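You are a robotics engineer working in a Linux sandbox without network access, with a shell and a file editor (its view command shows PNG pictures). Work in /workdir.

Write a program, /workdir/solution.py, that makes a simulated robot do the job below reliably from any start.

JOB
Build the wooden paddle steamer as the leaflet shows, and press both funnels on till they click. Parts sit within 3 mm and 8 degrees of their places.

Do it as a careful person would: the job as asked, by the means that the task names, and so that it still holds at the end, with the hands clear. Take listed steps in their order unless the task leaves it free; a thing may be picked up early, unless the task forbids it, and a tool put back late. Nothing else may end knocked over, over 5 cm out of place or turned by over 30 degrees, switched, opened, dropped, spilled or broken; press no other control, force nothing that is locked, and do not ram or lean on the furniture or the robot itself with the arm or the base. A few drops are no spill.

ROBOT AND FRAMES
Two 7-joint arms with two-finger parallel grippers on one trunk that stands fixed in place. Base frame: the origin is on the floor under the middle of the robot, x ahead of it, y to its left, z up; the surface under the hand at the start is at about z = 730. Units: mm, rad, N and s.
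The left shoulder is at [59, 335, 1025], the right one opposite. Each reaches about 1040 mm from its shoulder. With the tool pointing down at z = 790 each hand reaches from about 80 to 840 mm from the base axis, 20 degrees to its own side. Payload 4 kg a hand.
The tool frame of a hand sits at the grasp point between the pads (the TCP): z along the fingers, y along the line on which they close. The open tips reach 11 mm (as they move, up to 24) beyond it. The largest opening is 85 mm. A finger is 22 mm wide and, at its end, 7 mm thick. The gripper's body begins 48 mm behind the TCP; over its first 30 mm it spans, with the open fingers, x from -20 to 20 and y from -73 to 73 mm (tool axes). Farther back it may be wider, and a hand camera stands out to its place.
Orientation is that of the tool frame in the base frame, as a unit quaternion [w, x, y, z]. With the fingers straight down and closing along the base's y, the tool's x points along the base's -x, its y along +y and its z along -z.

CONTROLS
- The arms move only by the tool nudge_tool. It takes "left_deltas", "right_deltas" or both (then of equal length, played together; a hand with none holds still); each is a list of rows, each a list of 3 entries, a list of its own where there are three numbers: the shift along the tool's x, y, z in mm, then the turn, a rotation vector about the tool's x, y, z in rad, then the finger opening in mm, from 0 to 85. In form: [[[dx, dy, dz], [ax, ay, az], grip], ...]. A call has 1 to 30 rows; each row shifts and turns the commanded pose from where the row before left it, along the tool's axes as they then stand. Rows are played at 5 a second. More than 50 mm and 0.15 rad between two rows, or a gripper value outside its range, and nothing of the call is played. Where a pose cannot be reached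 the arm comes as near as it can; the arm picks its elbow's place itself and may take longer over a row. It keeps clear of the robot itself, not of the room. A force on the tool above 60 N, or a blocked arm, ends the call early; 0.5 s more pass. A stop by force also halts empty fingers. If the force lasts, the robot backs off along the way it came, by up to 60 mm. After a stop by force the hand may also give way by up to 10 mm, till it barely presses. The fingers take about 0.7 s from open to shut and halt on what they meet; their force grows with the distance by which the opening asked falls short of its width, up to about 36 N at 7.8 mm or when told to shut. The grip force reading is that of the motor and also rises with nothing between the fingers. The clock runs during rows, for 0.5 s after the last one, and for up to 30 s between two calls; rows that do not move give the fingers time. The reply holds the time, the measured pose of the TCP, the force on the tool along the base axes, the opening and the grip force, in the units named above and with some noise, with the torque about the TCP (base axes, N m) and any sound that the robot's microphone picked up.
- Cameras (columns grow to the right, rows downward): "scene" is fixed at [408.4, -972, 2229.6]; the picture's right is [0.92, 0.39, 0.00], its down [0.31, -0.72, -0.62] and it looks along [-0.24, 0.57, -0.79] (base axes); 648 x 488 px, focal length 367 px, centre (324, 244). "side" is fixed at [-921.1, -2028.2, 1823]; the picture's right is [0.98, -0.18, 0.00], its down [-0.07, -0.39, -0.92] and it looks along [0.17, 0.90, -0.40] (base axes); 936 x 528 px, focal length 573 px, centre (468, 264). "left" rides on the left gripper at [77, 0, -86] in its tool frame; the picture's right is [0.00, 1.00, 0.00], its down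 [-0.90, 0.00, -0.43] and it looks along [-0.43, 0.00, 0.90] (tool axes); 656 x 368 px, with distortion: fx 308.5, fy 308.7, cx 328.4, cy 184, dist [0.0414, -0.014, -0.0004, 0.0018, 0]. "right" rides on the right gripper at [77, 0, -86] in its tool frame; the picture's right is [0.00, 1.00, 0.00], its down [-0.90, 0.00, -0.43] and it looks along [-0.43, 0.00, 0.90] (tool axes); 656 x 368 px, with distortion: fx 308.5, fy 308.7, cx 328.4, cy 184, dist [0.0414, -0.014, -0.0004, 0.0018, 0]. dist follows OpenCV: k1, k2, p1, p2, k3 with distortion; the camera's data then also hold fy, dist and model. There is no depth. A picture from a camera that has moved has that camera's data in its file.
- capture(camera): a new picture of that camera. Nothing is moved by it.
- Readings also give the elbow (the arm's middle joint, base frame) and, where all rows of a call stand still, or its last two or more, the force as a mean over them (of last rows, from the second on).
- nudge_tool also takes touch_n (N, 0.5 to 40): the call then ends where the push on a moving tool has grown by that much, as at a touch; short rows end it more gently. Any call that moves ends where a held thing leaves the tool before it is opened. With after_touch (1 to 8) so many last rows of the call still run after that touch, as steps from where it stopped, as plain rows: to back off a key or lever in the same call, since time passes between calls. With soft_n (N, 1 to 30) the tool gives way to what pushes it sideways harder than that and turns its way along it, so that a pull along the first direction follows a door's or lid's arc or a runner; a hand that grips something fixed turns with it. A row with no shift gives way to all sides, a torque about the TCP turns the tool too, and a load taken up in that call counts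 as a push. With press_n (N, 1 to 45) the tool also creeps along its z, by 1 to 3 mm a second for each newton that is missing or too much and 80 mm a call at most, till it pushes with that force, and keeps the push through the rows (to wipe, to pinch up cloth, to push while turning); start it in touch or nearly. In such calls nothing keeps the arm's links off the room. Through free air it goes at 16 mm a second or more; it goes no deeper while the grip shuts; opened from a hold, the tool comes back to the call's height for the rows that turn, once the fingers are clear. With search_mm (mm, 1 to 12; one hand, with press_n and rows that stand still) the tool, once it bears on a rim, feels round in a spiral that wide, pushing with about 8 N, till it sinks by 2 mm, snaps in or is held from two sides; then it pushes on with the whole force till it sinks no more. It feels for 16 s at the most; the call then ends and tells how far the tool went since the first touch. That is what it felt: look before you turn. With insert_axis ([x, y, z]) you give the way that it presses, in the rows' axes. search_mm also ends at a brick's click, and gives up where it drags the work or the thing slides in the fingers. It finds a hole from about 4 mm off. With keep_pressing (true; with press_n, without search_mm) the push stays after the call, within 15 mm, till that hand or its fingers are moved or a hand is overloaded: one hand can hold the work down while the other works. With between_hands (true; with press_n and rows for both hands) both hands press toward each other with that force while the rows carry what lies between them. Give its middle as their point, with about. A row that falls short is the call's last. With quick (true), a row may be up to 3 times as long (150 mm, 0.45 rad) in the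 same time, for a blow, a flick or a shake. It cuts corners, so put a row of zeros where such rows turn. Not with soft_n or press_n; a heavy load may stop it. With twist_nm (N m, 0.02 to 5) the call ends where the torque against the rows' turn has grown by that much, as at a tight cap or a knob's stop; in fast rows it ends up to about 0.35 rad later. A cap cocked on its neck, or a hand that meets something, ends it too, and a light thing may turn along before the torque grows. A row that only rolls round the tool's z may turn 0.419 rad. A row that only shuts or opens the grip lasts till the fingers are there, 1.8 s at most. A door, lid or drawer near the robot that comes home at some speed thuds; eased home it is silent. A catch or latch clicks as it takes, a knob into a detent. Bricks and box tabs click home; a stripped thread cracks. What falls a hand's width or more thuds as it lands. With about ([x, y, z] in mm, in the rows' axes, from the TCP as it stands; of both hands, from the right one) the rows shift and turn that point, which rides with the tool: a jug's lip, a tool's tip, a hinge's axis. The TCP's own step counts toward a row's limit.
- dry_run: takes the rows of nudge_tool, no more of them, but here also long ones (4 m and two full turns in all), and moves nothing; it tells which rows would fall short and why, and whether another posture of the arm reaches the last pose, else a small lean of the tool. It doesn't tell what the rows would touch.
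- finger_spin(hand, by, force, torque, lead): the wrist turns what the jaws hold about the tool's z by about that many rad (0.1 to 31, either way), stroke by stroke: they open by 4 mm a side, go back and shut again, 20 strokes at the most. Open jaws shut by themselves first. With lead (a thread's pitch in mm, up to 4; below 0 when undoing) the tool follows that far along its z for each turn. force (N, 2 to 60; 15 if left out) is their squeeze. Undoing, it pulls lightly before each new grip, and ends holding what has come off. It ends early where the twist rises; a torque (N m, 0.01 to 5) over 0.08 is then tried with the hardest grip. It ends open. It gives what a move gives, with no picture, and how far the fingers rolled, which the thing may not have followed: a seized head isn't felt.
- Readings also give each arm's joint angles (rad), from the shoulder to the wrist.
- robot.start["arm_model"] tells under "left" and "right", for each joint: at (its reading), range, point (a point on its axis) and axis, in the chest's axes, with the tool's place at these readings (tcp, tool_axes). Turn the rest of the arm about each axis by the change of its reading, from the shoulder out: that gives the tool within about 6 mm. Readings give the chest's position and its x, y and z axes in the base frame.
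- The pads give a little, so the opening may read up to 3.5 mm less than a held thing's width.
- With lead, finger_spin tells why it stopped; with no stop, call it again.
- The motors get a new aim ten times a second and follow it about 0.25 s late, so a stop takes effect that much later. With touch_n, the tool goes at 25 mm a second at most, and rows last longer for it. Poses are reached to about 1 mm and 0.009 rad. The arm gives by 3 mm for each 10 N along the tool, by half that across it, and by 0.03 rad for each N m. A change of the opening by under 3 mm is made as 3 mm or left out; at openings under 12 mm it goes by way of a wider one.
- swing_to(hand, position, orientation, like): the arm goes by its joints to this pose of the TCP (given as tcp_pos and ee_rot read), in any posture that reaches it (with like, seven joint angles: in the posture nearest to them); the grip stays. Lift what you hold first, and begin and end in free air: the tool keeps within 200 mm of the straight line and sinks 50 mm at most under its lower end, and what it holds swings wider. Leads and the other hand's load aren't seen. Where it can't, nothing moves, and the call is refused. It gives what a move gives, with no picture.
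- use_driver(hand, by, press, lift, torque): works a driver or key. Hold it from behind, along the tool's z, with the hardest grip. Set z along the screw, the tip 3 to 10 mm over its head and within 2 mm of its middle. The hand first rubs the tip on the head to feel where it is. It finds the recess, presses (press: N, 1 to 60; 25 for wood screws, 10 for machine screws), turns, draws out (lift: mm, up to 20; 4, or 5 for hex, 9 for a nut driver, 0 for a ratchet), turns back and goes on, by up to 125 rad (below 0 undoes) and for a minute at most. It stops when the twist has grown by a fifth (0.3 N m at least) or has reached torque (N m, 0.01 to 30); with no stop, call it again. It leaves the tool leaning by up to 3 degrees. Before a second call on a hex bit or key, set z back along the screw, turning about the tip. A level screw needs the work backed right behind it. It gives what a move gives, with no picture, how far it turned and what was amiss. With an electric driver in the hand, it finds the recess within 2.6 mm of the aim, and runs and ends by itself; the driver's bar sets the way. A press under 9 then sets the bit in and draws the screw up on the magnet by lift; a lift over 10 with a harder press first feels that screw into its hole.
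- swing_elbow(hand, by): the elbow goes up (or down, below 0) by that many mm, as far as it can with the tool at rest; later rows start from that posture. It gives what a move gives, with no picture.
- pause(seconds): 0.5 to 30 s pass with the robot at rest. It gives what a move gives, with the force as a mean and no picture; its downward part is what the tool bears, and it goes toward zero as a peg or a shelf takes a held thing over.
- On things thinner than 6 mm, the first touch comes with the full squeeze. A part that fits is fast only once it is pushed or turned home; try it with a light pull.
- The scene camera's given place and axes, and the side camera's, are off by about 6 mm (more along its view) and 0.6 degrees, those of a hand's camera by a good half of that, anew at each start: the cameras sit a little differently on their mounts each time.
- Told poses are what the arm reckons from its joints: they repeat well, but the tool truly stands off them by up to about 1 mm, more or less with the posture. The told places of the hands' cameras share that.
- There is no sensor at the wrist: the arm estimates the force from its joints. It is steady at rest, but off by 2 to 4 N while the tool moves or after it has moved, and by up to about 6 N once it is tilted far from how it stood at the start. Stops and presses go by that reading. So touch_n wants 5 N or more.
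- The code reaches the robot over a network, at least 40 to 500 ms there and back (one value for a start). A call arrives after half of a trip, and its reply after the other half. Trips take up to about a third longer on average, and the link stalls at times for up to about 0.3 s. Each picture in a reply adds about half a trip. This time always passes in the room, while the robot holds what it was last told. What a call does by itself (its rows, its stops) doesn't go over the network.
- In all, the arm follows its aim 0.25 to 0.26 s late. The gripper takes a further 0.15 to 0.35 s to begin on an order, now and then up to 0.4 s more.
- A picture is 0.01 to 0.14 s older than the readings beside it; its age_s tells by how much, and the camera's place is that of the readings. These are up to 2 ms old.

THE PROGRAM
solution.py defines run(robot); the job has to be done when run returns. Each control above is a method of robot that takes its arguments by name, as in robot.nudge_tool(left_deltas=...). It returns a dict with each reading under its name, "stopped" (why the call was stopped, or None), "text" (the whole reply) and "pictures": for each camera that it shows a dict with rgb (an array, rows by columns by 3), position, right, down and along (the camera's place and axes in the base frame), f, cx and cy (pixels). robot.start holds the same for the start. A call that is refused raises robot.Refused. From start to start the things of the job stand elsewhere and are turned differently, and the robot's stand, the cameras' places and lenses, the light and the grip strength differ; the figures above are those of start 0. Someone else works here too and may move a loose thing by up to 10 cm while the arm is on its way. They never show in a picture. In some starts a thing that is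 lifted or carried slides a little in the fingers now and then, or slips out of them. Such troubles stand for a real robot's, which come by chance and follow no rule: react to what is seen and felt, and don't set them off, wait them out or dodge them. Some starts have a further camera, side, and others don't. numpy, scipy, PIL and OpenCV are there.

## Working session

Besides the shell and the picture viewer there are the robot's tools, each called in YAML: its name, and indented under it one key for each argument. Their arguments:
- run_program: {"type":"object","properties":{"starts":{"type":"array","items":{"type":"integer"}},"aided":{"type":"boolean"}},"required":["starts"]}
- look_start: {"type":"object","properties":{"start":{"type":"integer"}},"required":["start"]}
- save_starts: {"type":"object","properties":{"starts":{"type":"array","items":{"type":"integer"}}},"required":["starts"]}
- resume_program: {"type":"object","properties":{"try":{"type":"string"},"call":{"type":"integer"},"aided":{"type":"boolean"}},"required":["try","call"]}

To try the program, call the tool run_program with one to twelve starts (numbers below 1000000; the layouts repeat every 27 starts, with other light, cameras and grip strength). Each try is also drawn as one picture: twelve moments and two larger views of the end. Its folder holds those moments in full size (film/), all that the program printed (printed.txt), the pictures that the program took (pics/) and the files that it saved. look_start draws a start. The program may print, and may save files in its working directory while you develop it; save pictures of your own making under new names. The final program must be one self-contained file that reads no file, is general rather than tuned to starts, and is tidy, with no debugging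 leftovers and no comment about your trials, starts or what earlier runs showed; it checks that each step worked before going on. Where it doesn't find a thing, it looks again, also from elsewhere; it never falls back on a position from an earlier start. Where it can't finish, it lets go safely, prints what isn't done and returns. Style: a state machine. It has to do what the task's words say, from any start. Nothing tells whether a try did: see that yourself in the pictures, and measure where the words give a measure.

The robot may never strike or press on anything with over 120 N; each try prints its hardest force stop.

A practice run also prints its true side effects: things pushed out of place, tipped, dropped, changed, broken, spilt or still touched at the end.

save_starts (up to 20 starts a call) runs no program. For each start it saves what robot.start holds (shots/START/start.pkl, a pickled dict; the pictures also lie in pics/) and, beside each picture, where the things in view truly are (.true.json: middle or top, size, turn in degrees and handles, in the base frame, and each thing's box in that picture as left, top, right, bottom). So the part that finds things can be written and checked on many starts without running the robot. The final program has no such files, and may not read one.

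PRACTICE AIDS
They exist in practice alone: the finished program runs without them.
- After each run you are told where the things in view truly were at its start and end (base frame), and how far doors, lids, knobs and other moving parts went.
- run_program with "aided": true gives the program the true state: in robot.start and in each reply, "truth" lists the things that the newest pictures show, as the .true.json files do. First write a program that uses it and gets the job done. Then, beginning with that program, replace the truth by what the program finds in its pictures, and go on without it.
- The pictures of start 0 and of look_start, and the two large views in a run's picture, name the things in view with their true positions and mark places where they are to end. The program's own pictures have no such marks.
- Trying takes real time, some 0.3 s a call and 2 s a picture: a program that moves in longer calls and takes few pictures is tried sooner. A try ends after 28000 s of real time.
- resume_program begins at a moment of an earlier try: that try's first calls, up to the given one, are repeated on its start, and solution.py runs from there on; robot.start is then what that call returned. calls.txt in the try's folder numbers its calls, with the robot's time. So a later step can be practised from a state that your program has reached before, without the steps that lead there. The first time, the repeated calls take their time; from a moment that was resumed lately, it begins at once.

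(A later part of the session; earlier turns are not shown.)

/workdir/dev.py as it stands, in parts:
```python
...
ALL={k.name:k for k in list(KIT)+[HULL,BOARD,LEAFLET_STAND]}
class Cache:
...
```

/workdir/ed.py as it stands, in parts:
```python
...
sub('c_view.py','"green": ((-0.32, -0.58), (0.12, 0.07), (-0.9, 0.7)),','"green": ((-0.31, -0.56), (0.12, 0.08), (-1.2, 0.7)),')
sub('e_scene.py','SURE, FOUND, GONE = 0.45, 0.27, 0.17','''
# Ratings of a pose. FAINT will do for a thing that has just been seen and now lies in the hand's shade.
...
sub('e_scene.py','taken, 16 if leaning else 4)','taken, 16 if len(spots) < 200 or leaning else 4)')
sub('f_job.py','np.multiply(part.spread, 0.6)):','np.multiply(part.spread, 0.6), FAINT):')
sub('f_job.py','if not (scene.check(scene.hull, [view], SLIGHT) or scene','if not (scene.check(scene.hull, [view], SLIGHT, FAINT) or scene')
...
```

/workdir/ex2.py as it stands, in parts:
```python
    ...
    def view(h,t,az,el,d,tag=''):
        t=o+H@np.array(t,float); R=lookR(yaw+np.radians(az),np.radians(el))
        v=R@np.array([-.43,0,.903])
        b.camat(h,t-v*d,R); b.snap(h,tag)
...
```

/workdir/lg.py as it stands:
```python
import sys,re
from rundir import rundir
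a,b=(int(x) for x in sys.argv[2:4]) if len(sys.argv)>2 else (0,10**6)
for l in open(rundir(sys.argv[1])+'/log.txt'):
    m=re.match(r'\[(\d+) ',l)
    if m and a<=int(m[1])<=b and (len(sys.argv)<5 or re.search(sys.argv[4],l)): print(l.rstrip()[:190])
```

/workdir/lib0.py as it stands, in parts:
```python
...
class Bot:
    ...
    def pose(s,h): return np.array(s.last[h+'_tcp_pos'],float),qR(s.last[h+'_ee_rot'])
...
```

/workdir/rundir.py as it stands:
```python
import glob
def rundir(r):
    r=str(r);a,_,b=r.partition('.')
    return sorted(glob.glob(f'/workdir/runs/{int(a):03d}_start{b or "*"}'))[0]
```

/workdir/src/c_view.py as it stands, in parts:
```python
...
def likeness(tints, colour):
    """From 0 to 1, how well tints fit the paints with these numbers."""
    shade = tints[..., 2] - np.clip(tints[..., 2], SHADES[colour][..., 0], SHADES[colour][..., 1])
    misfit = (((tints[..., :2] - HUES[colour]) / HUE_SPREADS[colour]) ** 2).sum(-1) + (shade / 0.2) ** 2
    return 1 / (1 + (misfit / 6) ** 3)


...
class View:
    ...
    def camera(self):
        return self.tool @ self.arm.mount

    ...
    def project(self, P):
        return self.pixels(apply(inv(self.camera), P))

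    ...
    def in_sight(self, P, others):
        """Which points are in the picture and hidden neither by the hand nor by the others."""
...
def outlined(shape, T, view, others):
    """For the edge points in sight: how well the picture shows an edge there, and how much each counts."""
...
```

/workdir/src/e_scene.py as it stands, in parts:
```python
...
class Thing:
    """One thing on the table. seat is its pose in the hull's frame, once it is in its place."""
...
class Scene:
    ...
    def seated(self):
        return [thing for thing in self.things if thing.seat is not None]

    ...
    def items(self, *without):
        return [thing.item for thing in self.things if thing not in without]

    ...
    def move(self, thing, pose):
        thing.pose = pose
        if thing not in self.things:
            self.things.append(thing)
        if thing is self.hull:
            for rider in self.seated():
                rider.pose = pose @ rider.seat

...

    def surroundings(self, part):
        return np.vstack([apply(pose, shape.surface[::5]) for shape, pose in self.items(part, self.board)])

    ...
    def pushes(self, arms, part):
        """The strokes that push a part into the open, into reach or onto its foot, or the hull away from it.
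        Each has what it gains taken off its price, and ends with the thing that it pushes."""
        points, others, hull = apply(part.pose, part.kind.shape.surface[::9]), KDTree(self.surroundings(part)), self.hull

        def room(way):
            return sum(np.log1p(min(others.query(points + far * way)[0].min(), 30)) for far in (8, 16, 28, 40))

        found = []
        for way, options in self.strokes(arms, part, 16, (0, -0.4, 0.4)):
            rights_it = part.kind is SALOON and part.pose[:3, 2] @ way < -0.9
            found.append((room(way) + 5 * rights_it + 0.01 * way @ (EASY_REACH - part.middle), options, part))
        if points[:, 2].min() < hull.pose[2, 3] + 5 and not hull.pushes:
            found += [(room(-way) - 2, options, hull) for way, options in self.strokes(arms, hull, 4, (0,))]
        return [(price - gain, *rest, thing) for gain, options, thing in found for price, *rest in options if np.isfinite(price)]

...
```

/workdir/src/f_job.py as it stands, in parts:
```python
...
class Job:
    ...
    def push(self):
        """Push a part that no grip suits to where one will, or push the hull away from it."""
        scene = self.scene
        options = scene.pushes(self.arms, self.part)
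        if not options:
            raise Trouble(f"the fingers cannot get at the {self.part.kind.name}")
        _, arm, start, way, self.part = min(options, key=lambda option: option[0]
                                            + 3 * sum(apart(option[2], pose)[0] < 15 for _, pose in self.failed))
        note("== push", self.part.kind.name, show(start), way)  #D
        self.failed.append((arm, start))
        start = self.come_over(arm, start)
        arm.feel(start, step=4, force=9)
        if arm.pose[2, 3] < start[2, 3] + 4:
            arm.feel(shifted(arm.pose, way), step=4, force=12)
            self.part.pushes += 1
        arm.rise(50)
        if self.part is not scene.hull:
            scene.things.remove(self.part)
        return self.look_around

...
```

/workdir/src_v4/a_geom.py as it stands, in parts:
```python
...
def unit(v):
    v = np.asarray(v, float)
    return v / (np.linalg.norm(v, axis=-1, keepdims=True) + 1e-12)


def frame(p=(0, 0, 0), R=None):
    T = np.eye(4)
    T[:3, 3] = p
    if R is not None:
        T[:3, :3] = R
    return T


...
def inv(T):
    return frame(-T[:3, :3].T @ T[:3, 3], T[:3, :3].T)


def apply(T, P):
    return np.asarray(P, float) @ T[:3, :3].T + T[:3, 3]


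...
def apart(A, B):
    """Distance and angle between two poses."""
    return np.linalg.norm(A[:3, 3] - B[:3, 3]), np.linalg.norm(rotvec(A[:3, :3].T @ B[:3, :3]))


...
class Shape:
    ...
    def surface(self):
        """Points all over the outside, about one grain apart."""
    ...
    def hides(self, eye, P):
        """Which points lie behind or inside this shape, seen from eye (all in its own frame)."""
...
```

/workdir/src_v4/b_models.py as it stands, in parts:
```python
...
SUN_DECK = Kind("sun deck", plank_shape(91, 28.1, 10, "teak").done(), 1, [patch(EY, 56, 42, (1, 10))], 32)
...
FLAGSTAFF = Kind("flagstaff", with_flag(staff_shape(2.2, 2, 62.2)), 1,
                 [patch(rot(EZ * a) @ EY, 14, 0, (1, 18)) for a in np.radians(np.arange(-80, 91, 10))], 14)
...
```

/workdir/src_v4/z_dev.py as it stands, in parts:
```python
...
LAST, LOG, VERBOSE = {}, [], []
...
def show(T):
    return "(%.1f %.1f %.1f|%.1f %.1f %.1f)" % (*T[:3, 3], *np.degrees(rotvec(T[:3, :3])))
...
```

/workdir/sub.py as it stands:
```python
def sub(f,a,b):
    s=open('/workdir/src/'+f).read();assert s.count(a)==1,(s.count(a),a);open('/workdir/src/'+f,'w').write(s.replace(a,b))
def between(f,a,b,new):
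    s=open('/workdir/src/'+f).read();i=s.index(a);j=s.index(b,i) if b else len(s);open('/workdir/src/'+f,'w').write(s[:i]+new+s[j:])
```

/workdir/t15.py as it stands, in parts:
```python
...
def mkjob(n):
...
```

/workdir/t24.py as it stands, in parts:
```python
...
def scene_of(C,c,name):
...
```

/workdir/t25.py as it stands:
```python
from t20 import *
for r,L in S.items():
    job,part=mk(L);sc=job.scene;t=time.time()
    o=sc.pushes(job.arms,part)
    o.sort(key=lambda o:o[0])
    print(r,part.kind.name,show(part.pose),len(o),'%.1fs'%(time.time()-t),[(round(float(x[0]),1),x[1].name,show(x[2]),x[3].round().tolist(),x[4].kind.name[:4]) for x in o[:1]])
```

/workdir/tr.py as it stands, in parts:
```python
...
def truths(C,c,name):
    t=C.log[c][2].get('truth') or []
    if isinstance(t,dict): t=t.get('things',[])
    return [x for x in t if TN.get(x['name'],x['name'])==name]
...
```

```bash
cd /workdir && python - <<'E'
from sub import *
sub('e_scene.py','''    def surroundings(self, part):
        return np.vstack([apply(pose, shape.surface[::5]) for shape, pose in self.items(part, self.board)])''','''    def surroundings(self, *things):
        return np.vstack([apply(pose, shape.surface[::5]) for shape, pose in self.items(*things, self.board)])''')
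sub('e_scene.py','''        def room(way):
            return sum(np.log1p(min(others.query(points + far * way)[0].min(), 30)) for far in (8, 16, 28, 40))''','''        def room(way, most=np.inf):
            return sum(np.log1p(min(others.query(points + far * way)[0].min(), most, 30)) for far in (8, 16, 28, 40))''')
sub('e_scene.py','''            found += [(room(-way) - 2, options, hull)''','''            rest = KDTree(self.surroundings(part, hull, *self.seated())).query(points)[0].min()
            found += [(room(-way, rest) - 3, options, hull)''')
E
python t25.py | cut -c1-175; cat > t37.py <<'E'
from t24 import *
from t15 import mkjob
C=Cache('25.9');job=mkjob(0);sc=job.scene=scene_of(C,99,'sun deck')
part=Thing(SUN_DECK);sc.move(part,np.eye(4))
for x in (0,-80):
    for gap in (2,8,16,22):
        part.pose=sc.hull.pose@frame((x,60+28+gap,0))
        o=sorted(sc.pushes(job.arms,part),key=rating)
        print(x,gap,[(round(float(x[0]),1),x[1].name,show(x[2]),x[3].round().tolist(),x[4].kind.name[:4]) for x in [next(y for y in o if y[4] is t) for t in (part,sc.hull)]])
C=Cache('25.7');c=593
sc=job.scene=scene_of(C,c,'flagstaff')
f=max([f for f in C.d['fits'][c] if f[0]=='flagstaff'],key=lambda f:f[4][0]*f[4][1])
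part=Thing(FLAGSTAFF);sc.move(part,f[1])
o=sorted(sc.pushes(job.arms,part),key=rating)
print([(round(float(x[0]),1),x[1].name,show(x[2]),x[3].round().tolist(),x[4].kind.name[:4]) for x in o[:3]])
E
time python t37.py
```

```text
17.0 paddle box (589.7 -341.2 749.5|44.0 98.8 98.0) 758 5.5s [(-11.5, 'right', '(640.4 -369.9 774.5|164.1 -73.9 0.0)', [-30.0, 34.0, 0.0], 'padd')]
17.1 paddle box (664.6 -147.1 761.7|73.7 98.3 80.0) 270 1.8s [(-8.1, 'right', '(656.3 -183.1 780.2|176.7 34.3 0.0)', [42.0, 17.0, 0.0], 'padd')]
17.2 lifeboat (580.4 303.6 738.6|0.0 0.1 45.2) 242 1.7s [(-9.1, 'left', '(617.9 303.7 770.4|127.5 -127.1 0.0)', [-45.0, -0.0, 0.0], 'life')]
0 2 [(-4.1, 'left', '(696.2 166.0 764.0|179.9 6.5 0.0)', [3.0, -45.0, 0.0], 'sun '), (-9.2, 'left', '(701.5 57.1 804.3|131.8 -122.6 0.0)', [-45.0, -3.0, 0.0], 'hull')]
0 8 [(-8.5, 'left', '(702.2 166.4 764.0|179.9 6.5 0.0)', [3.0, -45.0, 0.0], 'sun '), (-9.9, 'left', '(701.5 57.1 804.3|131.8 -122.6 0.0)', [-45.0, -3.0, 0.0], 'hull')]
0 16 [(-11.1, 'left', '(710.2 167.0 764.0|179.9 6.5 0.0)', [3.0, -45.0, 0.0], 'sun '), (-10.5, 'left', '(701.5 57.1 804.3|131.8 -122.6 0.0)', [-45.0, -3.0, 0.0], 'hull')]
0 22 [(-12.3, 'left', '(716.2 167.4 764.0|179.9 6.5 0.0)', [3.0, -45.0, 0.0], 'sun '), (-10.7, 'left', '(701.5 57.1 804.3|131.8 -122.6 0.0)', [-45.0, -3.0, 0.0], 'hull')]
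-80 2 [(-4.9, 'left', '(690.5 245.8 763.9|179.9 6.5 0.0)', [3.0, -45.0, 0.0], 'sun '), (-9.2, 'left', '(701.5 57.1 804.3|131.8 -122.6 0.0)', [-45.0, -3.0, 0.0], 'hull')]
-80 8 [(-9.4, 'left', '(696.5 246.2 763.9|179.9 6.5 0.0)', [3.0, -45.0, 0.0], 'sun '), (-9.9, 'left', '(701.5 57.1 804.3|131.8 -122.6 0.0)', [-45.0, -3.0, 0.0], 'hull')]
-80 16 [(-12.0, 'left', '(704.4 246.8 763.9|179.9 6.5 0.0)', [3.0, -45.0, 0.0], 'sun '), (-10.5, 'left', '(701.5 57.1 804.3|131.8 -122.6 0.0)', [-45.0, -3.0, 0.0], 'hull')]
-80 22 [(-13.2, 'left', '(710.4 247.2 763.9|179.9 6.5 0.0)', [3.0, -45.0, 0.0], 'sun '), (-10.7, 'left', '(701.5 57.1 804.3|131.8 -122.6 0.0)', [-45.0, -3.0, 0.0], 'hull')]
[(-14.7, 'left', '(840.3 262.2 764.9|-151.6 63.9 -16.1)', [-32.0, -31.0, 0.0], 'flag'), (-14.7, 'left', '(840.3 269.8 765.0|152.5 62.1 16.4)', [-32.0, -31.0, 0.0], 'flag'), (-14.3, 'left', '(840.3 262.2 765.9|-162.3 -66.1 -28.2)', [-32.0, -31.0, 0.0], 'flag')]
real	0m24.043s
user	0m25.777s
sys	0m0.391s
```

```bash
cd /workdir && python - <<'E'
from sub import *
sub('e_scene.py','''sum(np.log1p(min(others.query(points + far * way)[0].min(), most, 30)) for far in (8, 16, 28, 40))''','''sum(min(others.query(points + far * way)[0].min(), most, 30) for far in (8, 16, 28, 40)) / 8''')
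sub('e_scene.py','''room(-way, rest) - 3,''','''room(-way, rest),''')
sub('f_job.py','''        _, arm, start, way, self.part = min(options, key=lambda option: option[0]
                                            + 3 * sum(apart(option[2], pose)[0] < 15 for _, pose in self.failed))
''','''
        def reluctance(option):
            price, _, start, _, thing = option
            repeats = sum(apart(start, pose)[0] < 15 for _, pose in self.failed)
            return price + 3 * repeats + (5 - self.setbacks) * (thing is scene.hull)

        _, arm, start, way, self.part = min(options, key=reluctance)
''')
E
python t25.py | cut -c1-175; python build.py '{"saloon block":.7,"sun deck":.5,"funnel":.3,"wheelhouse":.6,"paddle box":.6,"capstan":.8,"lifeboat":.8,"mast":.7,"flagstaff":.6}'
```

```text
17.0 paddle box (589.7 -341.2 749.5|44.0 98.8 98.0) 758 5.8s [(-7.9, 'right', '(549.8 -302.2 773.9|175.4 -40.5 0.0)', [40.0, -20.0, 0.0], 'padd')]
17.1 paddle box (664.6 -147.1 761.7|73.7 98.3 80.0) 270 1.8s [(-6.2, 'right', '(696.0 -43.1 802.3|-161.5 4.0 0.7)', [-45.0, 2.0, 0.0], 'hull')]
17.2 lifeboat (580.4 303.6 738.6|0.0 0.1 45.2) 242 1.7s [(-10.6, 'left', '(578.3 300.9 803.4|135.6 -118.4 0.0)', [6.0, -45.0, 0.0], 'hull')]
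2203 lines
```

run_program:
  starts: [7,9,11,12]
  aided: true

```text
start 7: the program ran to its end; ended at 1169 s after 433 calls; force stops 1, the hardest at 60 N; side effects: none; picture: runs/028_start7/film.png
truly, at the start (base frame, mm): steamer hull middle [628.0, -30.0, 796.0], turned -94.0 degrees; saloon block middle [770.0, -157.0, 754.0], turned -91.0 degrees; sun deck middle [785.0, 77.0, 744.0], turned -96.0 degrees; wheelhouse middle [765.0, -304.0, 755.0], turned -82.0 degrees; paddle box middle [607.0, 252.0, 758.0], turned -86.0 degrees; paddle box middle [564.0, -311.0, 758.0], turned -104.0 degrees; lifeboat middle [666.0, 243.0, 748.0], turned -100.0 degrees; capstan middle [625.0, -300.0, 749.0], turned -94.0 degrees; mast middle [739.0, 287.0, 806.0], turned -94.0 degrees; flagstaff middle [727.0, 231.0, 785.0], turned -4.0 degrees; steamer funnel middle [805.0, 224.0, 770.0], turned -94.0 degrees; steamer funnel middle [690.0, -299.0, 770.0], turned -94.0 degrees
truly, at the end (base frame, mm): steamer hull middle [631.0, -30.0, 796.0], turned -94.0 degrees; saloon block middle [630.0, -33.0, 806.0], turned -94.0 degrees; sun deck middle [631.0, -33.0, 826.0], turned -94.0 degrees; wheelhouse middle [627.0, -81.0, 847.0], turned -94.0 degrees; paddle box middle [573.0, -25.0, 810.0], turned 86.0 degrees; paddle box middle [590.0, -296.0, 758.0], turned -104.0 degrees; lifeboat middle [666.0, 243.0, 748.0], turned -100.0 degrees; capstan middle [625.0, -300.0, 749.0], turned -94.0 degrees; mast middle [739.0, 287.0, 806.0], turned -94.0 degrees; flagstaff middle [727.0, 231.0, 785.0], turned -4.0 degrees; steamer funnel middle [635.0, 28.0, 862.0], turned -90.0 degrees; steamer funnel middle [632.0, -14.0, 862.0], turned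 -89.0 degrees
[42 112s] INJECT saloon block 7
carry: the part slipped out of the fingers
carry: the part slipped out of the fingers
[292 708s] INJECT paddle box 13
carry: the part slipped out of the fingers
grasp: the fingers did not close on the part as planned
push: the fingers cannot get at the paddle box
push: the fingers cannot get at the paddle box
push: the fingers cannot get at the paddle box
push: the fingers cannot get at the paddle box
push: the fingers cannot get at the paddle box
push: the fingers cannot get at the paddle box
Not done: the paddle box is not in its place; the capstan is not in its place; the lifeboat is not in its place; the mast is not in its place; the flagstaff is not in its place
[433 1169s] END cpu 1544

start 9: the program ran to its end; ended at 1588 s after 778 calls; force stops 0; side effects: none; picture: runs/028_start9/film.png
truly, at the start (base frame, mm): steamer hull middle [614.0, 51.0, 796.0], turned -86.0 degrees; saloon block middle [773.0, -56.0, 754.0], turned -83.0 degrees; sun deck middle [755.0, 179.0, 744.0], turned -88.0 degrees; wheelhouse middle [788.0, -202.0, 755.0], turned -74.0 degrees; paddle box middle [554.0, 327.0, 758.0], turned -78.0 degrees; paddle box middle [590.0, -237.0, 758.0], turned -96.0 degrees; lifeboat middle [614.0, 327.0, 748.0], turned -92.0 degrees; capstan middle [649.0, -217.0, 749.0], turned -86.0 degrees; mast middle [680.0, 380.0, 806.0], turned -86.0 degrees; flagstaff middle [676.0, 323.0, 785.0], turned 4.0 degrees; steamer funnel middle [754.0, 327.0, 770.0], turned -86.0 degrees; steamer funnel middle [713.0, -207.0, 770.0], turned -86.0 degrees; mast holder middle [682.0, 352.0, 750.0], turned -86.0 degrees; steamer project board middle [669.0, 55.0, 734.0], turned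 -86.0 degrees
truly, at the end (base frame, mm): steamer hull middle [615.0, 51.0, 796.0], turned -86.0 degrees; saloon block middle [615.0, 48.0, 806.0], turned -86.0 degrees; sun deck middle [615.0, 48.0, 826.0], turned -86.0 degrees; wheelhouse middle [619.0, -1.0, 847.0], turned 3.0 degrees; paddle box middle [673.0, 55.0, 810.0], turned -86.0 degrees; paddle box middle [557.0, 47.0, 810.0], turned -86.0 degrees; lifeboat middle [606.0, 176.0, 800.0], turned -86.0 degrees; capstan middle [626.0, -109.0, 801.0], turned -70.0 degrees; mast middle [624.0, -69.0, 837.0], turned -65.0 degrees; flagstaff middle [601.0, 239.0, 815.0], turned -85.0 degrees; steamer funnel middle [610.0, 109.0, 862.0], turned -88.0 degrees; steamer funnel middle [613.0, 67.0, 862.0], turned 40.0 degrees; mast holder middle [682.0, 352.0, 750.0], turned -86.0 degrees
[40 98s] INJECT saloon block 6
carry: the part slipped out of the fingers
[87 194s] INJECT sun deck 5
carry: the part slipped out of the fingers
[153 302s] INJECT funnel 7
carry: the part slipped out of the fingers
carry: the part slipped out of the fingers
approach: the funnel is not where it was
approach: the wheelhouse is not where it was
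[295 543s] INJECT wheelhouse 5
carry: the part slipped out of the fingers
[338 614s] INJECT paddle box 22
carry: the part slipped out of the fingers
[382 705s] INJECT paddle box 6
carry: the part slipped out of the fingers
[457 873s] INJECT capstan 3
carry: the part slipped out of the fingers
[502 940s] INJECT lifeboat 18
carry: the part slipped out of the fingers
[602 1136s] INJECT mast 14
carry: the part slipped out of the fingers
choose: no mast can be taken
[687 1402s] INJECT mast 5
carry: the part slipped out of the fingers
approach: the mast is not where it was
The steamer is built.
[778 1588s] END cpu 1007

start 11: the program ran to its end; ended at 1136 s after 577 calls; force stops 0; side effects: none; picture: runs/028_start11/film.png
truly, at the start (base frame, mm): steamer hull middle [618.0, 108.0, 796.0], turned -82.0 degrees; saloon block middle [784.0, 12.0, 754.0], turned -79.0 degrees; sun deck middle [750.0, 245.0, 744.0], turned -84.0 degrees; wheelhouse middle [809.0, -133.0, 755.0], turned -70.0 degrees; paddle box middle [539.0, 379.0, 758.0], turned -74.0 degrees; paddle box middle [614.0, -181.0, 758.0], turned -92.0 degrees; lifeboat middle [599.0, 383.0, 748.0], turned -88.0 degrees; capstan middle [671.0, -157.0, 749.0], turned -82.0 degrees; mast middle [662.0, 440.0, 806.0], turned -82.0 degrees; flagstaff middle [661.0, 384.0, 785.0], turned 8.0 degrees; steamer funnel middle [739.0, 393.0, 770.0], turned -82.0 degrees; steamer funnel middle [735.0, -143.0, 770.0], turned -82.0 degrees; mast holder middle [666.0, 413.0, 750.0], turned -82.0 degrees; steamer project board middle [673.0, 116.0, 734.0], turned -82.0 degrees
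truly, at the end (base frame, mm): steamer hull middle [618.0, 107.0, 796.0], turned -82.0 degrees; saloon block middle [619.0, 105.0, 806.0], turned -82.0 degrees; sun deck middle [619.0, 104.0, 826.0], turned -82.0 degrees; wheelhouse middle [626.0, 56.0, 847.0], turned 8.0 degrees; paddle box middle [561.0, 99.0, 810.0], turned 98.0 degrees; paddle box middle [676.0, 116.0, 810.0], turned 98.0 degrees; lifeboat middle [600.0, 231.0, 800.0], turned 98.0 degrees; capstan middle [641.0, -51.0, 801.0], turned -78.0 degrees; mast middle [635.0, -12.0, 836.0], turned 17.0 degrees; flagstaff middle [592.0, 294.0, 815.0], turned -83.0 degrees; steamer funnel middle [610.0, 165.0, 862.0], turned -73.0 degrees; steamer funnel middle [616.0, 123.0, 862.0], turned -77.0 degrees; mast holder middle [666.0, 412.0, 750.0], turned -82.0 degrees
[40 100s] INJECT saloon block 4
carry: the part slipped out of the fingers
[83 180s] INJECT sun deck 6
carry: the part slipped out of the fingers
carry: the part slipped out of the fingers
[232 429s] INJECT paddle box 7
carry: the part slipped out of the fingers
[282 536s] INJECT paddle box 7
carry: the part slipped out of the fingers
[328 627s] INJECT capstan 4
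carry: the part slipped out of the fingers
[373 698s] INJECT lifeboat 25
carry: the part slipped out of the fingers
[416 769s] INJECT mast 11
carry: the part slipped out of the fingers
carry: the part slipped out of the fingers
[480 918s] INJECT flagstaff 12
carry: the part slipped out of the fingers
release: the flagstaff does not yet stand as the leaflet shows
The steamer is built.
[577 1136s] END cpu 760

start 12: the program ran to its end; ended at 1899 s after 836 calls; force stops 0; side effects: none; picture: runs/028_start12/film.png
truly, at the start (base frame, mm): steamer hull middle [600.0, -19.0, 796.0], turned -91.0 degrees; saloon block middle [748.0, -139.0, 754.0], turned -88.0 degrees; sun deck middle [751.0, 96.0, 744.0], turned -93.0 degrees; wheelhouse middle [751.0, -286.0, 755.0], turned -79.0 degrees; paddle box middle [564.0, 261.0, 758.0], turned -83.0 degrees; paddle box middle [550.0, -303.0, 758.0], turned -101.0 degrees; lifeboat middle [624.0, 256.0, 748.0], turned -97.0 degrees; capstan middle [611.0, -289.0, 749.0], turned -91.0 degrees; mast middle [695.0, 302.0, 806.0], turned -91.0 degrees; flagstaff middle [685.0, 247.0, 785.0], turned -1.0 degrees; steamer funnel middle [764.0, 243.0, 770.0], turned -91.0 degrees; steamer funnel middle [676.0, -285.0, 770.0], turned -91.0 degrees; steamer project board middle [655.0, -20.0, 734.0], turned -91.0 degrees; mast holder middle [694.0, 274.0, 750.0], turned -91.0 degrees
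truly, at the end (base frame, mm): steamer hull middle [600.0, -19.0, 796.0], turned -91.0 degrees; saloon block middle [601.0, -22.0, 806.0], turned -91.0 degrees; sun deck middle [600.0, -22.0, 826.0], turned -91.0 degrees; wheelhouse middle [600.0, -71.0, 847.0], turned -91.0 degrees; paddle box middle [658.0, -20.0, 810.0], turned 89.0 degrees; paddle box middle [543.0, -18.0, 810.0], turned 89.0 degrees; lifeboat middle [603.0, 106.0, 800.0], turned 89.0 degrees; capstan middle [598.0, -179.0, 801.0], turned -92.0 degrees; mast middle [695.0, 302.0, 806.0], turned -91.0 degrees; flagstaff middle [685.0, 247.0, 785.0], turned -1.0 degrees; steamer funnel middle [601.0, 39.0, 862.0], turned -91.0 degrees; steamer funnel middle [601.0, -3.0, 862.0], turned -138.0 degrees
[86 192s] INJECT funnel 2
carry: the part slipped out of the fingers
[131 272s] INJECT funnel 6
carry: the part slipped out of the fingers
[204 405s] INJECT paddle box 13
carry: the part slipped out of the fingers
approach: the paddle box is not where it was
approach: the paddle box is not where it was
[297 673s] INJECT paddle box 4
carry: the part slipped out of the fingers
approach: the paddle box is not where it was
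release: the capstan does not yet stand as the leaflet shows
choose: no capstan can be taken
approach: the capstan is not where it was
choose: no capstan can be taken
approach: the capstan is not where it was
approach: the capstan is not where it was
choose: no capstan can be taken
approach: the capstan is not where it was
approach: the capstan is not where it was
choose: no capstan can be taken
Not done: the capstan is not in its place; the mast is not in its place; the flagstaff is not in its place
[836 1899s] END cpu 725
```

```bash
cd /workdir; python lg.py 28.12 340 470 'capstan|TROUBLE|found' | cut -c1-160 | head -50
```

```text
[349 778s]    check capstan 0.56 1.0 (0.1 0.1 0.2|-0.0 0.0 0.1)
[349 778s]    found (733.7 -302.1 750.4|89.4 -11.3 -11.3) up [0. 1. 0.]
[349 778s]    seat capstan (109.9 13.4 -51.9|0.3 0.3 -0.0)
[369 840s] == capstan right 2.0 w 18 lean [0, 0] [ 0.    0.   25.81] 34 28
[374 849s]    check capstan 0.39 1.0 (0.2 -0.4 -0.2|0.0 -0.0 0.0)
[377 854s]    check capstan 0.37 1.0 (-0.3 0.0 -0.2|-0.0 -0.0 -0.2)
[390 873s]    check capstan 0.14 1.0 (-0.2 0.2 -0.3|0.0 -0.0 0.0)
[390 873s] TROUBLE release the capstan does not yet stand as the leaflet shows (598.5 -180.1 873.8|-128.1 -126.0 -0.7)
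[401 886s]    check capstan 0.15 1.0 (-0.9 0.3 -0.2|0.0 0.0 0.3)
[401 886s] search capstan [0.11 0.11 0.11 0.1  0.1  0.1  0.1 ]
[410 907s] search capstan [0.07 0.07 0.07 0.07 0.06 0.06 0.06]
[419 926s] search capstan [0.21 0.21 0.19 0.19 0.19 0.19 0.18]
[430 961s] search capstan [0. 0. 0. 0.]
[452 1001s] TROUBLE choose no capstan can be taken (604.2 127.5 871.5|108.6 -110.1 30.7)
[463 1020s] search capstan [0.24 0.23 0.17 0.  ]
[463 1020s]    found (598.3 -176.3 792.9|7.8 22.1 -102.5) up [-0.29 -0.19  0.94]
[463 1020s]    seat capstan (-2.7 -1.4 2.2|-11.3 17.0 1.7)
[463 1020s] == capstan right 3.0 w 18 lean [8, 12] [ 3.   -0.   27.74] 34 28
[470 1037s]    check capstan 0.2 0.98 (2.8 1.7 -3.9|7.3 -10.1 -0.3)
[470 1037s] == capstan right 3.1 w 18 lean [0, 8] [ 2.23  0.   28.3 ] 34 28
```

```bash
cd /workdir && python lg.py 28.7 275 440 | grep -v 'check \(hull\|mast\|life\|flag\|caps\)' | cut -c1-190 | head -70; grep -n '60\|stopped' runs/028_start7/calls.txt | grep -v 's nudge_tool$\|s dry_run$\|s capture$' | head
```

```text
[275 676s] held 0.59 (-0.4 0.1 0.7|-0.0 -0.2 0.1) 0.63 (-0.6 0.1 1.2|-0.0 -0.2 0.1)
[275 676s]    off (0.6 -0.2 20.4|-0.0 0.0 -0.0)
[276 680s] insert [ 0.94  0.5  14.11] [ 1.5 -2.   0.4]
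[277 683s] push 12 {}  [ 0.1 -2.6 11.9] 872.1
[277 683s] left [ 1.04  0.3  -0.19]
[278 683s] held 0.65 (-0.6 0.1 0.8|0.0 0.0 0.1) 0.66 (-0.9 0.1 1.3|-0.0 -0.1 0.1)
[278 683s]    off (-0.1 0.5 -0.6|0.0 0.4 -0.1)
[282 688s]    check wheelhouse 0.57 1.0 (-0.3 0.2 -0.5|0.0 -0.0 -0.0)
[282 688s]    seat wheelhouse (-0.3 0.2 -0.5|0.0 -0.0 -0.0)
[282 688s] == paddle box right 8.0 w 22 lean [32, 32] [-6.26  0.   42.06] 38 27
[287 700s]    check paddle box 0.51 1.0 (-1.3 -2.0 0.2|-0.0 0.0 0.6)
[289 705s] at take (0.8 0.5 -0.2|-0.0 0.1 -0.5) [1.  0.5 2.6]
[290 705s]    check paddle box 0.51 1.0 (-0.2 -0.3 0.1|-0.0 0.0 -0.2)
[291 707s] width 22.1 [0.9 0.4 2.6]
[292 708s] INJECT paddle box 13
[293 712s] TROUBLE carry the part slipped out of the fingers (664.9 56.3 949.0|-110.4 -108.0 -31.8)
[304 725s]    check paddle box 0.64 0.83 (-2.8 -3.5 -1.4|-0.1 0.0 0.1)
[304 725s] search paddle box [0.5  0.43 0.43 0.43 0.43 0.33 0.33]
[304 725s]    found (786.5 113.2 749.2|63.2 -78.3 -78.2) up [-0.  1. -0.]
[304 725s]    seat paddle box (-4.5 -4.7 -29.1|1.7 39.2 -1.9)
[304 725s]    seat paddle box (-4.5 111.3 -29.1|1.7 39.2 -1.9)
[304 725s]    seat paddle box (-151.8 88.0 -42.2|89.8 -6.7 -6.6)
[304 725s]    seat paddle box (-151.8 204.0 -42.2|89.8 -6.7 -6.6)
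[304 725s]    seat capstan (110.6 12.9 -50.9|-0.1 -0.2 -0.0)
[304 725s]    seat lifeboat (-148.6 15.7 -51.8|-0.3 0.0 -5.8)
[304 725s]    seat mast (-445.7 64.9 -31.0|-0.2 -0.1 -0.0)
[304 725s]    seat flagstaff (-86.4 85.8 -30.5|-0.1 0.1 91.2)
[304 725s] == paddle box left 2.9 w 76 lean [8, 8] [-0.    8.56  7.33] 85 85 STOPOVER (476.4 159.6 739.3|89.4 -11.8 -11.8)
[311 766s]    check paddle box 0.21 1.0 (0.8 -0.2 -0.2|-0.0 -1.4 0.0)
[313 771s] at take (0.6 -1.3 0.0|-0.4 0.1 0.2) [-0.2  1.5 -1.4]
[314 771s]    check paddle box 0.26 1.0 (0.8 -0.8 0.3|-0.0 -0.7 0.1)
[315 774s] width 76.0 [0.  1.  1.2]
[318 781s] held 0.27 (-0.7 0.1 1.0|0.2 0.9 -0.2) 0.57 (0.7 0.6 1.2|0.9 -0.6 -1.1)
[332 800s]    check paddle box 0.41 0.11 (-4.5 -1.1 -6.7|1.4 -1.0 -0.5)
[332 800s]    check paddle box 0.21 1.0 (0.3 -0.0 0.3|-0.0 -0.7 -0.0)
[332 800s]    seat paddle box (-13.8 -5.6 -31.7|2.7 38.4 -2.7)
[332 800s]    seat paddle box (-13.8 110.4 -31.7|2.7 38.4 -2.7)
[332 800s]    seat paddle box (-178.4 -225.0 -27.9|73.0 61.4 61.0)
[332 800s]    seat paddle box (-178.4 -109.0 -27.9|73.0 61.4 61.0)
[332 800s]    seat capstan (109.2 13.2 -52.1|-0.2 -0.0 -0.0)
[332 800s]    seat lifeboat (-149.4 15.3 -51.7|-0.4 0.2 -6.0)
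[332 800s]    seat mast (-446.3 63.4 -30.4|-0.3 0.1 0.0)
[332 800s]    seat flagstaff (-86.6 85.2 -30.4|-0.0 0.3 88.9)
[332 800s] == paddle box right 5.1 w 76 lean [65, 24] [ 0.    2.51 19.22] 85 85
[338 815s]    check paddle box 0.24 0.95 (-1.1 -3.6 4.2|-1.1 -0.0 -4.3)
[338 815s] == paddle box right 5.0 w 76 lean [64, 24] [ 0.    2.51 19.22] 85 85
[342 819s]    check paddle box 0.21 1.0 (0.4 -0.0 0.1|-0.0 0.3 -0.0)
[344 824s] at take (-0.1 0.0 0.1|-0.1 0.1 0.1) [ 1.7 -2.5  1.8]
[345 824s]    check paddle box 0.15 1.0 (-0.6 1.4 3.7|-0.7 1.5 -1.9)
[346 826s] ! ['stops so far: 1, the hardest at 60 N', 'stopped in row 1 (right hand): the held thing left the tool; the commanded pose is now the measured one']
[346 826s] width 43.5 [ 0.8 -1.5  1.7]
[347 828s] TROUBLE grasp the fingers did not close on the part as planned (469.6 137.1 760.3|-101.4 -74.0 -59.0)
[359 847s]    check paddle box 0.43 0.09 (5.1 2.7 1.1|1.6 -0.9 -0.2)
[359 847s]    check paddle box 0.0 1.0 (3.2 0.5 -0.8|0.4 -3.3 -0.1)
[359 847s] search paddle box [0.57 0.49 0.49 0.31 0.26 0.26 0.18]
[359 847s]    found (484.5 197.0 741.2|88.8 -16.9 -16.9) up [0. 1. 0.]
[359 847s]    seat paddle box (-9.0 -3.2 -34.0|3.8 37.6 -3.5)
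[359 847s]    seat paddle box (-9.0 112.8 -34.0|3.8 37.6 -3.5)
[359 847s]    seat paddle box (-216.1 -220.1 -47.7|76.3 56.5 55.9)
[359 847s]    seat paddle box (-216.1 -104.1 -47.7|76.3 56.5 55.9)
[359 847s]    seat capstan (109.1 13.0 -52.0|-0.5 0.0 0.0)
[359 847s]    seat lifeboat (-149.4 15.4 -51.6|-0.6 0.2 -5.8)
[359 847s]    seat mast (-446.8 60.0 -30.3|-0.5 0.1 0.0)
[359 847s]    seat flagstaff (-86.5 85.2 -30.3|-0.2 0.5 89.3)
[359 847s] == paddle box right 7.3 w 76 lean [50, 40] [-0.   10.63 19.73] 85 85
[365 878s]    check paddle box 0.19 1.0 (-0.3 0.1 -0.6|0.0 0.9 -0.0)
[367 883s] at take (-0.4 0.2 0.0|0.3 0.3 -0.2) [ 0.2 -2.4  2.9]
[368 883s]    check paddle box 0.32 1.0 (-0.5 1.8 -1.7|-2.0 1.2 2.7)
[369 886s] width 76.0 [ 0.1 -2.4  2.9]
[372 892s] held 0.42 (-1.0 -0.4 0.9|-0.3 1.3 0.2) 0.53 (-1.4 -0.7 0.8|-0.4 2.8 0.5)
```

```bash
cd /workdir && cat vw.py; python vw.py 28.12 "[374,390,395,398,401,410]" 2 1; python lg.py 28.7 372 440 'paddle|TROUBLE' | cut -c1-170 | head -30; cat > t39.py <<'E'
from tr import *
C=Cache(sys.argv[1]);last=None
for c in eval(sys.argv[3]):
    T=[(t['centre'],t['yaw'],t['tilt']) for t in truths(C,c,sys.argv[2])]
    if T and T!=last:
        last=T;print(c,C.log[c][0],last)
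E
python t39.py 28.7 'paddle box' 'range(290,430)' | cut -c1-150 | head -40
```

```text
"""vw.py RUN calls cols scale [gamma] : raw pictures by call number"""
from dev import *
C=Cache(sys.argv[1]);ims=[]
for c in eval(sys.argv[2]):
    if c in C.d['views']:
        im=cv2.imread(C.d['views'][c]['file'])[:,:,::-1].copy();im=(255*(im/255)**float(sys.argv[5] if len(sys.argv)>5 else .75)).astype(np.uint8)
        cv2.putText(im,str(c),(5,20),0,.7,(255,255,0),2);ims.append(im)
montage(ims,int(sys.argv[3]),float(sys.argv[4]))
[383 907s]    check paddle box 0.63 1.0 (-0.2 0.5 0.0|-0.0 -0.0 0.4)
[383 907s]    seat paddle box (-0.2 116.5 0.0|-0.0 -0.0 0.4)
[383 907s]    seat paddle box (-0.2 0.5 0.0|-0.0 -0.0 0.4)
[383 907s] TROUBLE push the fingers cannot get at the paddle box (544.8 -21.4 865.8|3.6 139.1 -3.9)
[393 954s]    check paddle box 0.47 0.39 (8.5 3.5 1.6|-2.0 -2.0 1.4)
[393 954s]    seat paddle box (0.7 0.9 -37.1|2.7 35.5 -1.6)
[393 954s] TROUBLE push the fingers cannot get at the paddle box (580.4 -43.8 974.9|147.1 -100.7 2.9)
[402 998s]    check paddle box 0.76 0.7 (-4.5 -6.9 1.5|-3.6 1.2 -1.0)
[402 998s]    seat paddle box (-2.5 -6.2 -33.2|-0.7 36.7 -1.3)
[402 998s] TROUBLE push the fingers cannot get at the paddle box (686.9 -53.7 974.8|-137.3 115.8 -4.7)
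[411 1044s]    check paddle box 0.68 0.71 (-2.4 1.1 -2.8|0.9 -1.7 2.3)
[411 1044s]    seat paddle box (-5.6 -5.2 -34.1|0.9 35.0 0.6)
[411 1044s] TROUBLE push the fingers cannot get at the paddle box (694.4 -51.2 974.8|-157.4 86.0 -6.5)
[420 1089s]    check paddle box 0.74 0.7 (0.9 0.2 0.6|0.3 -0.0 -0.5)
[420 1089s]    seat paddle box (-4.6 -4.9 -33.6|1.2 34.9 0.1)
[420 1089s] TROUBLE push the fingers cannot get at the paddle box (691.1 -54.1 974.5|-148.1 101.7 -5.9)
[429 1134s]    check paddle box 0.71 0.6 (0.3 -0.1 0.4|-0.0 0.0 0.1)
[429 1134s]    seat paddle box (-4.4 -4.8 -33.5|1.2 35.0 0.2)
[429 1134s] TROUBLE push the fingers cannot get at the paddle box (686.6 -54.3 975.1|-137.3 116.2 -4.1)
290 capture [([607.0, 252.0, 758.0], -86.0, 0), ([590.0, -296.0, 758.0], -104.0, 0)]
291 nudge_tool [([609.0, 252.0, 758.0], -85.0, 0), ([590.0, -296.0, 758.0], -104.0, 0)]
292 nudge_tool [([609.0, 252.0, 774.0], -85.0, 0), ([590.0, -296.0, 758.0], -104.0, 0)]
293 nudge_tool [([769.0, 115.0, 750.0], -102.0, 90), ([590.0, -296.0, 758.0], -104.0, 0)]
315 nudge_tool [([769.0, 117.0, 750.0], -101.0, 90), ([590.0, -296.0, 758.0], -104.0, 0)]
316 nudge_tool [([770.0, 117.0, 765.0], -101.0, 90), ([590.0, -296.0, 758.0], -104.0, 0)]
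317 nudge_tool [([472.0, 142.0, 764.0], -12.0, 90), ([590.0, -296.0, 758.0], -104.0, 0)]
319 nudge_tool [([472.0, 141.0, 751.0], -13.0, 91), ([590.0, -296.0, 758.0], -104.0, 0)]
320 nudge_tool [([472.0, 141.0, 741.0], -13.0, 90), ([590.0, -296.0, 758.0], -104.0, 0)]
346 nudge_tool [([477.0, 180.0, 741.0], -21.0, 90), ([590.0, -296.0, 758.0], -104.0, 0)]
369 nudge_tool [([478.0, 180.0, 741.0], -22.0, 90), ([590.0, -296.0, 758.0], -104.0, 0)]
370 nudge_tool [([478.0, 180.0, 757.0], -22.0, 90), ([590.0, -296.0, 758.0], -104.0, 0)]
371 nudge_tool [([575.0, -28.0, 844.0], 85.0, 2), ([590.0, -296.0, 758.0], -104.0, 0)]
372 capture [([575.0, -29.0, 844.0], 86.0, 2), ([590.0, -296.0, 758.0], -104.0, 0)]
373 nudge_tool [([575.0, -25.0, 824.0], 87.0, 2), ([590.0, -296.0, 758.0], -104.0, 0)]
374 capture [([575.0, -26.0, 824.0], 87.0, 1), ([590.0, -296.0, 758.0], -104.0, 0)]
375 nudge_tool [([573.0, -25.0, 824.0], 86.0, 1), ([590.0, -296.0, 758.0], -104.0, 0)]
376 capture [([573.0, -25.0, 825.0], 86.0, 1), ([590.0, -296.0, 758.0], -104.0, 0)]
377 nudge_tool [([572.0, -26.0, 810.0], 86.0, 1), ([590.0, -296.0, 758.0], -104.0, 0)]
378 nudge_tool [([572.0, -25.0, 810.0], 86.0, 1), ([590.0, -296.0, 758.0], -104.0, 0)]
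380 nudge_tool [([573.0, -25.0, 810.0], 86.0, 0), ([590.0, -296.0, 758.0], -104.0, 0)]
```

View /workdir/v/a.png

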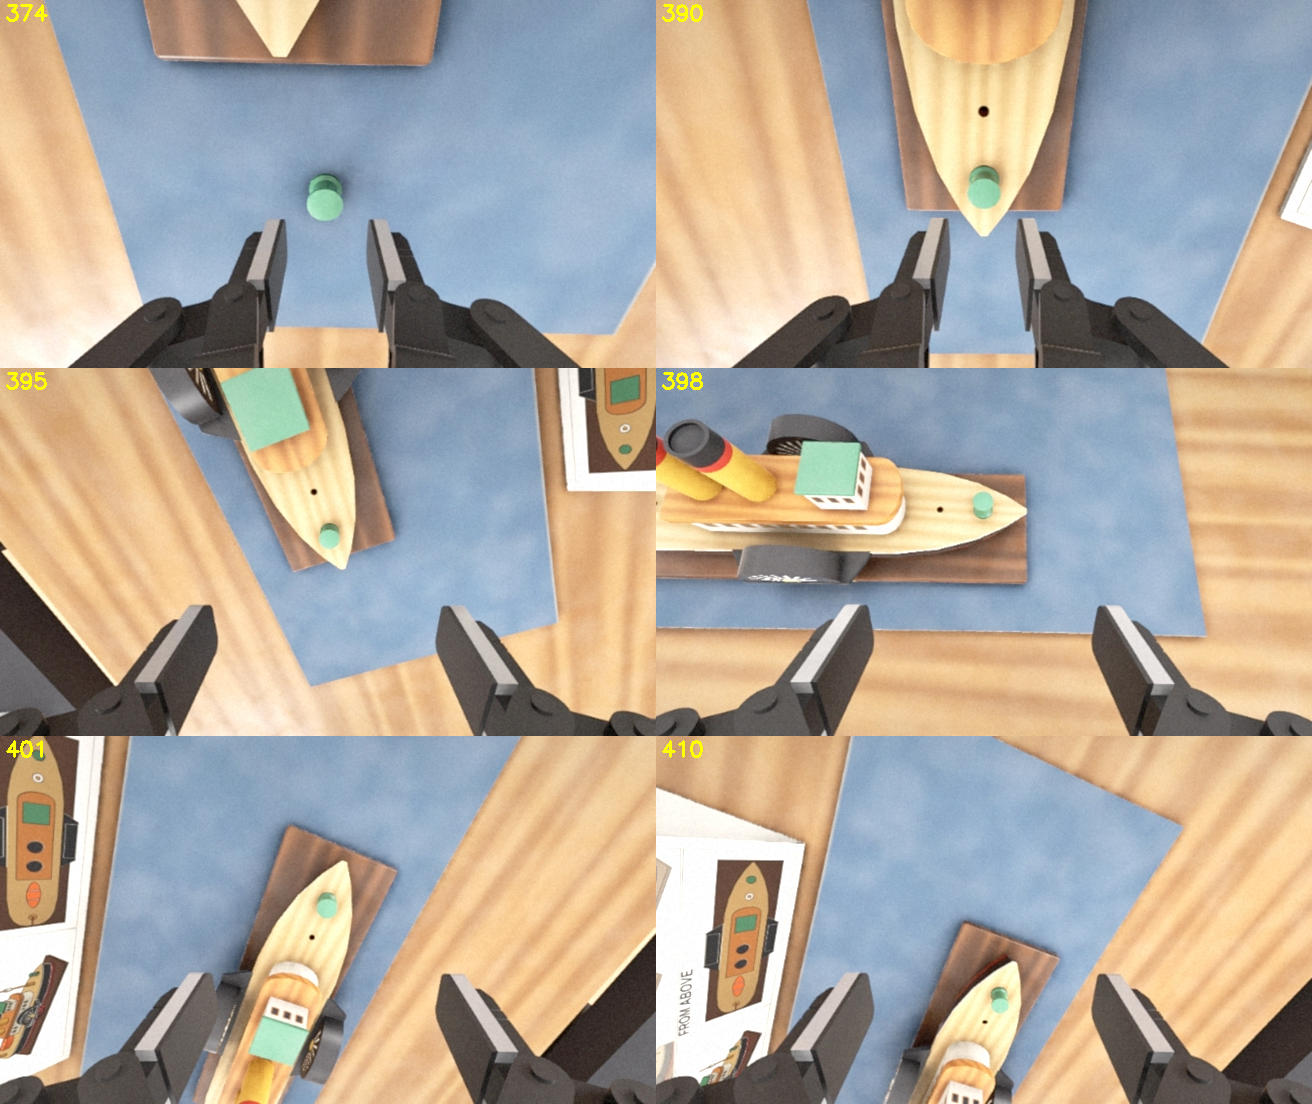

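```bash
cd /workdir && cat > t41.py <<'E'
from tr import *
VERBOSE.clear()
C=Cache(sys.argv[1]);name=sys.argv[2]
for c in eval(sys.argv[3]):
  F=[f for f in C.d['fits'][c] if f[0]==name]
  for n in sorted({f[2] for f in F}):
    f=[f for f in F if f[2]==n][0];T=f[1];v=C.view(n);O=[(ALL[a].shape,p) for a,p in f[3]];shape=ALL[name].shape
    P,N,col=shape.paint;eye=apply(inv(T),v.camera[:3,3]);w=np.maximum((unit(eye-P)*N).sum(1),0)
    k=np.flatnonzero((w>.1)&~shape.hides(eye,P));k=k[v.in_sight(apply(T,P[k]),O)]
    if len(k)<5: continue
    cells=v.cells(v.project(apply(T,P[k])));t=v.tints[cells];e,cn=outlined(shape,T,v,O);top=N[k,2]>.9
    print(c,n,np.round(f[4],2),'paint %.2f edge %.2f'%(np.average(likeness(t,col[k]),weights=w[k]),np.average(e,weights=cn)),'top',np.median(t[top],0),np.median(v.rgb[cells][top],0).round(),'side',np.median(t[~top],0),'board',C.d['views'][n]['tint'])
E
python t41.py 28.12 capstan "[374,377,390,401]"; python lg.py 25.12 538 543; python t41.py 25.12 capstan "[542,667]"; cat marg.py
```

```text
374 374 [0.39 1.  ] paint 0.56 edge 0.68 top [-0.47 -0.76  0.09] [127. 204. 159.] side [-0.35 -0.61 -0.9 ] board [-0.28  0.3   2.67]
377 377 [0.37 1.  ] paint 0.83 edge 0.44 top [-0.21 -0.59 -0.42] [ 80. 122.  95.] side [-0.33 -0.56 -1.3 ] board [-0.26  0.29  2.51]
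390 390 [0.14 1.  ] paint 0.23 edge 0.59 top [-0.46 -0.77  0.18] [132. 206. 158.] side [-0.02 -0.8  -0.59] board [-0.27  0.3   2.62]
401 395 [0.11 1.  ] paint 0.19 edge 0.59 top [-0.42 -0.79  0.31] [149. 220. 174.] side [-0.07 -0.78 -0.57] board [-0.28  0.3   2.66]
401 398 [0.21 1.  ] paint 0.33 edge 0.62 top [-0.42 -0.75  0.39] [154. 219. 175.] side [-0.3  -0.79  0.11] board [-0.26  0.28  2.58]
401 401 [0.13 1.  ] paint 0.20 edge 0.64 top [-0.41 -0.78  0.4 ] [155. 223. 176.] side [-0.17 -0.77 -0.06] board [-0.27  0.29  2.6 ]
[538 1240s] held 0.24 (0.2 -0.0 0.0|-0.0 0.2 -0.0) 0.3 (-0.9 -0.1 0.5|0.0 2.8 0.0)
[538 1240s]    check hull 0.47 0.36 (-0.1 0.0 -0.2|0.0 -0.0 -0.0)
[538 1240s]    off (-0.5 0.4 -1.3|-0.0 0.8 0.0)
[542 1245s]    check hull 0.46 0.42 (0.1 0.1 0.2|0.0 -0.0 0.0)
[542 1245s]    check capstan 0.21 1.0 (0.1 0.5 -0.3|0.0 0.0 -0.0)
[542 1245s]    seat capstan (0.1 0.5 -0.3|0.0 0.0 -0.0)
[542 1245s] == mast left 2.1 w 16 lean [8, 8] [ 2.23  0.   78.35] 32 26
542 542 [0.21 1.  ] paint 0.33 edge 0.62 top [-0.46 -0.75  0.37] [149. 218. 174.] side [-0.15 -0.79 -0.18] board [-0.26  0.29  2.58]
import sys,glob,re,collections,numpy as np
D=collections.defaultdict(list)
for g in sys.argv[1:]:
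  for f in glob.glob(f'runs/0{g}_*/log.txt'):
    s=re.search(r'start(\d+)',f)[1]
    for l in open(f):
        c=int(l[1:].split()[0])
        if m:=re.search(r'\] search (.*) \[(\S+) *(\S*)',l):
            if c<45: D['search '+m[1]].append((float(m[2].strip(']') or 0),s))
        if m:=re.search(r'\] inspect (.*) (\S+) (\S+)$',l):
            if float(m[3])>.5: D['inspect '+m[1]].append((float(m[2]),s))
        if m:=re.search(r' mount .*\[(.*)\]$',l): D['calib'].append((min(map(float,m[1].split())),s))
        if m:=re.search(r'\] board \[.*?\] \[(.*?)\]',l):
            a=sorted(map(float,m[1].split()));D['board'].append((-max(abs(a[0]-325),abs(a[1]-760)),s))
        if m:=re.search(r'== (.*) (left|right) \S+ w (\d+)',l): name,w=m[1],int(m[3])
        if m:=re.search(r'\] width (\S+)',l): D['width-'].append((round(float(m[1])-w,1),name[:4]));D['width+'].append((round(w-float(m[1]),1),name[:4]))
        if m:=re.search(r'at take \((.*?)\|',l): D['take'].append((-round(np.linalg.norm([float(x) for x in m[1].split()]),1),name[:4]+s))
for k,v in sorted(D.items()): print(k,len(v),' '.join(f'{a}({b})' for a,b in sorted(v)[:6]),'median',round(np.median([a for a,b in v]),2))
```

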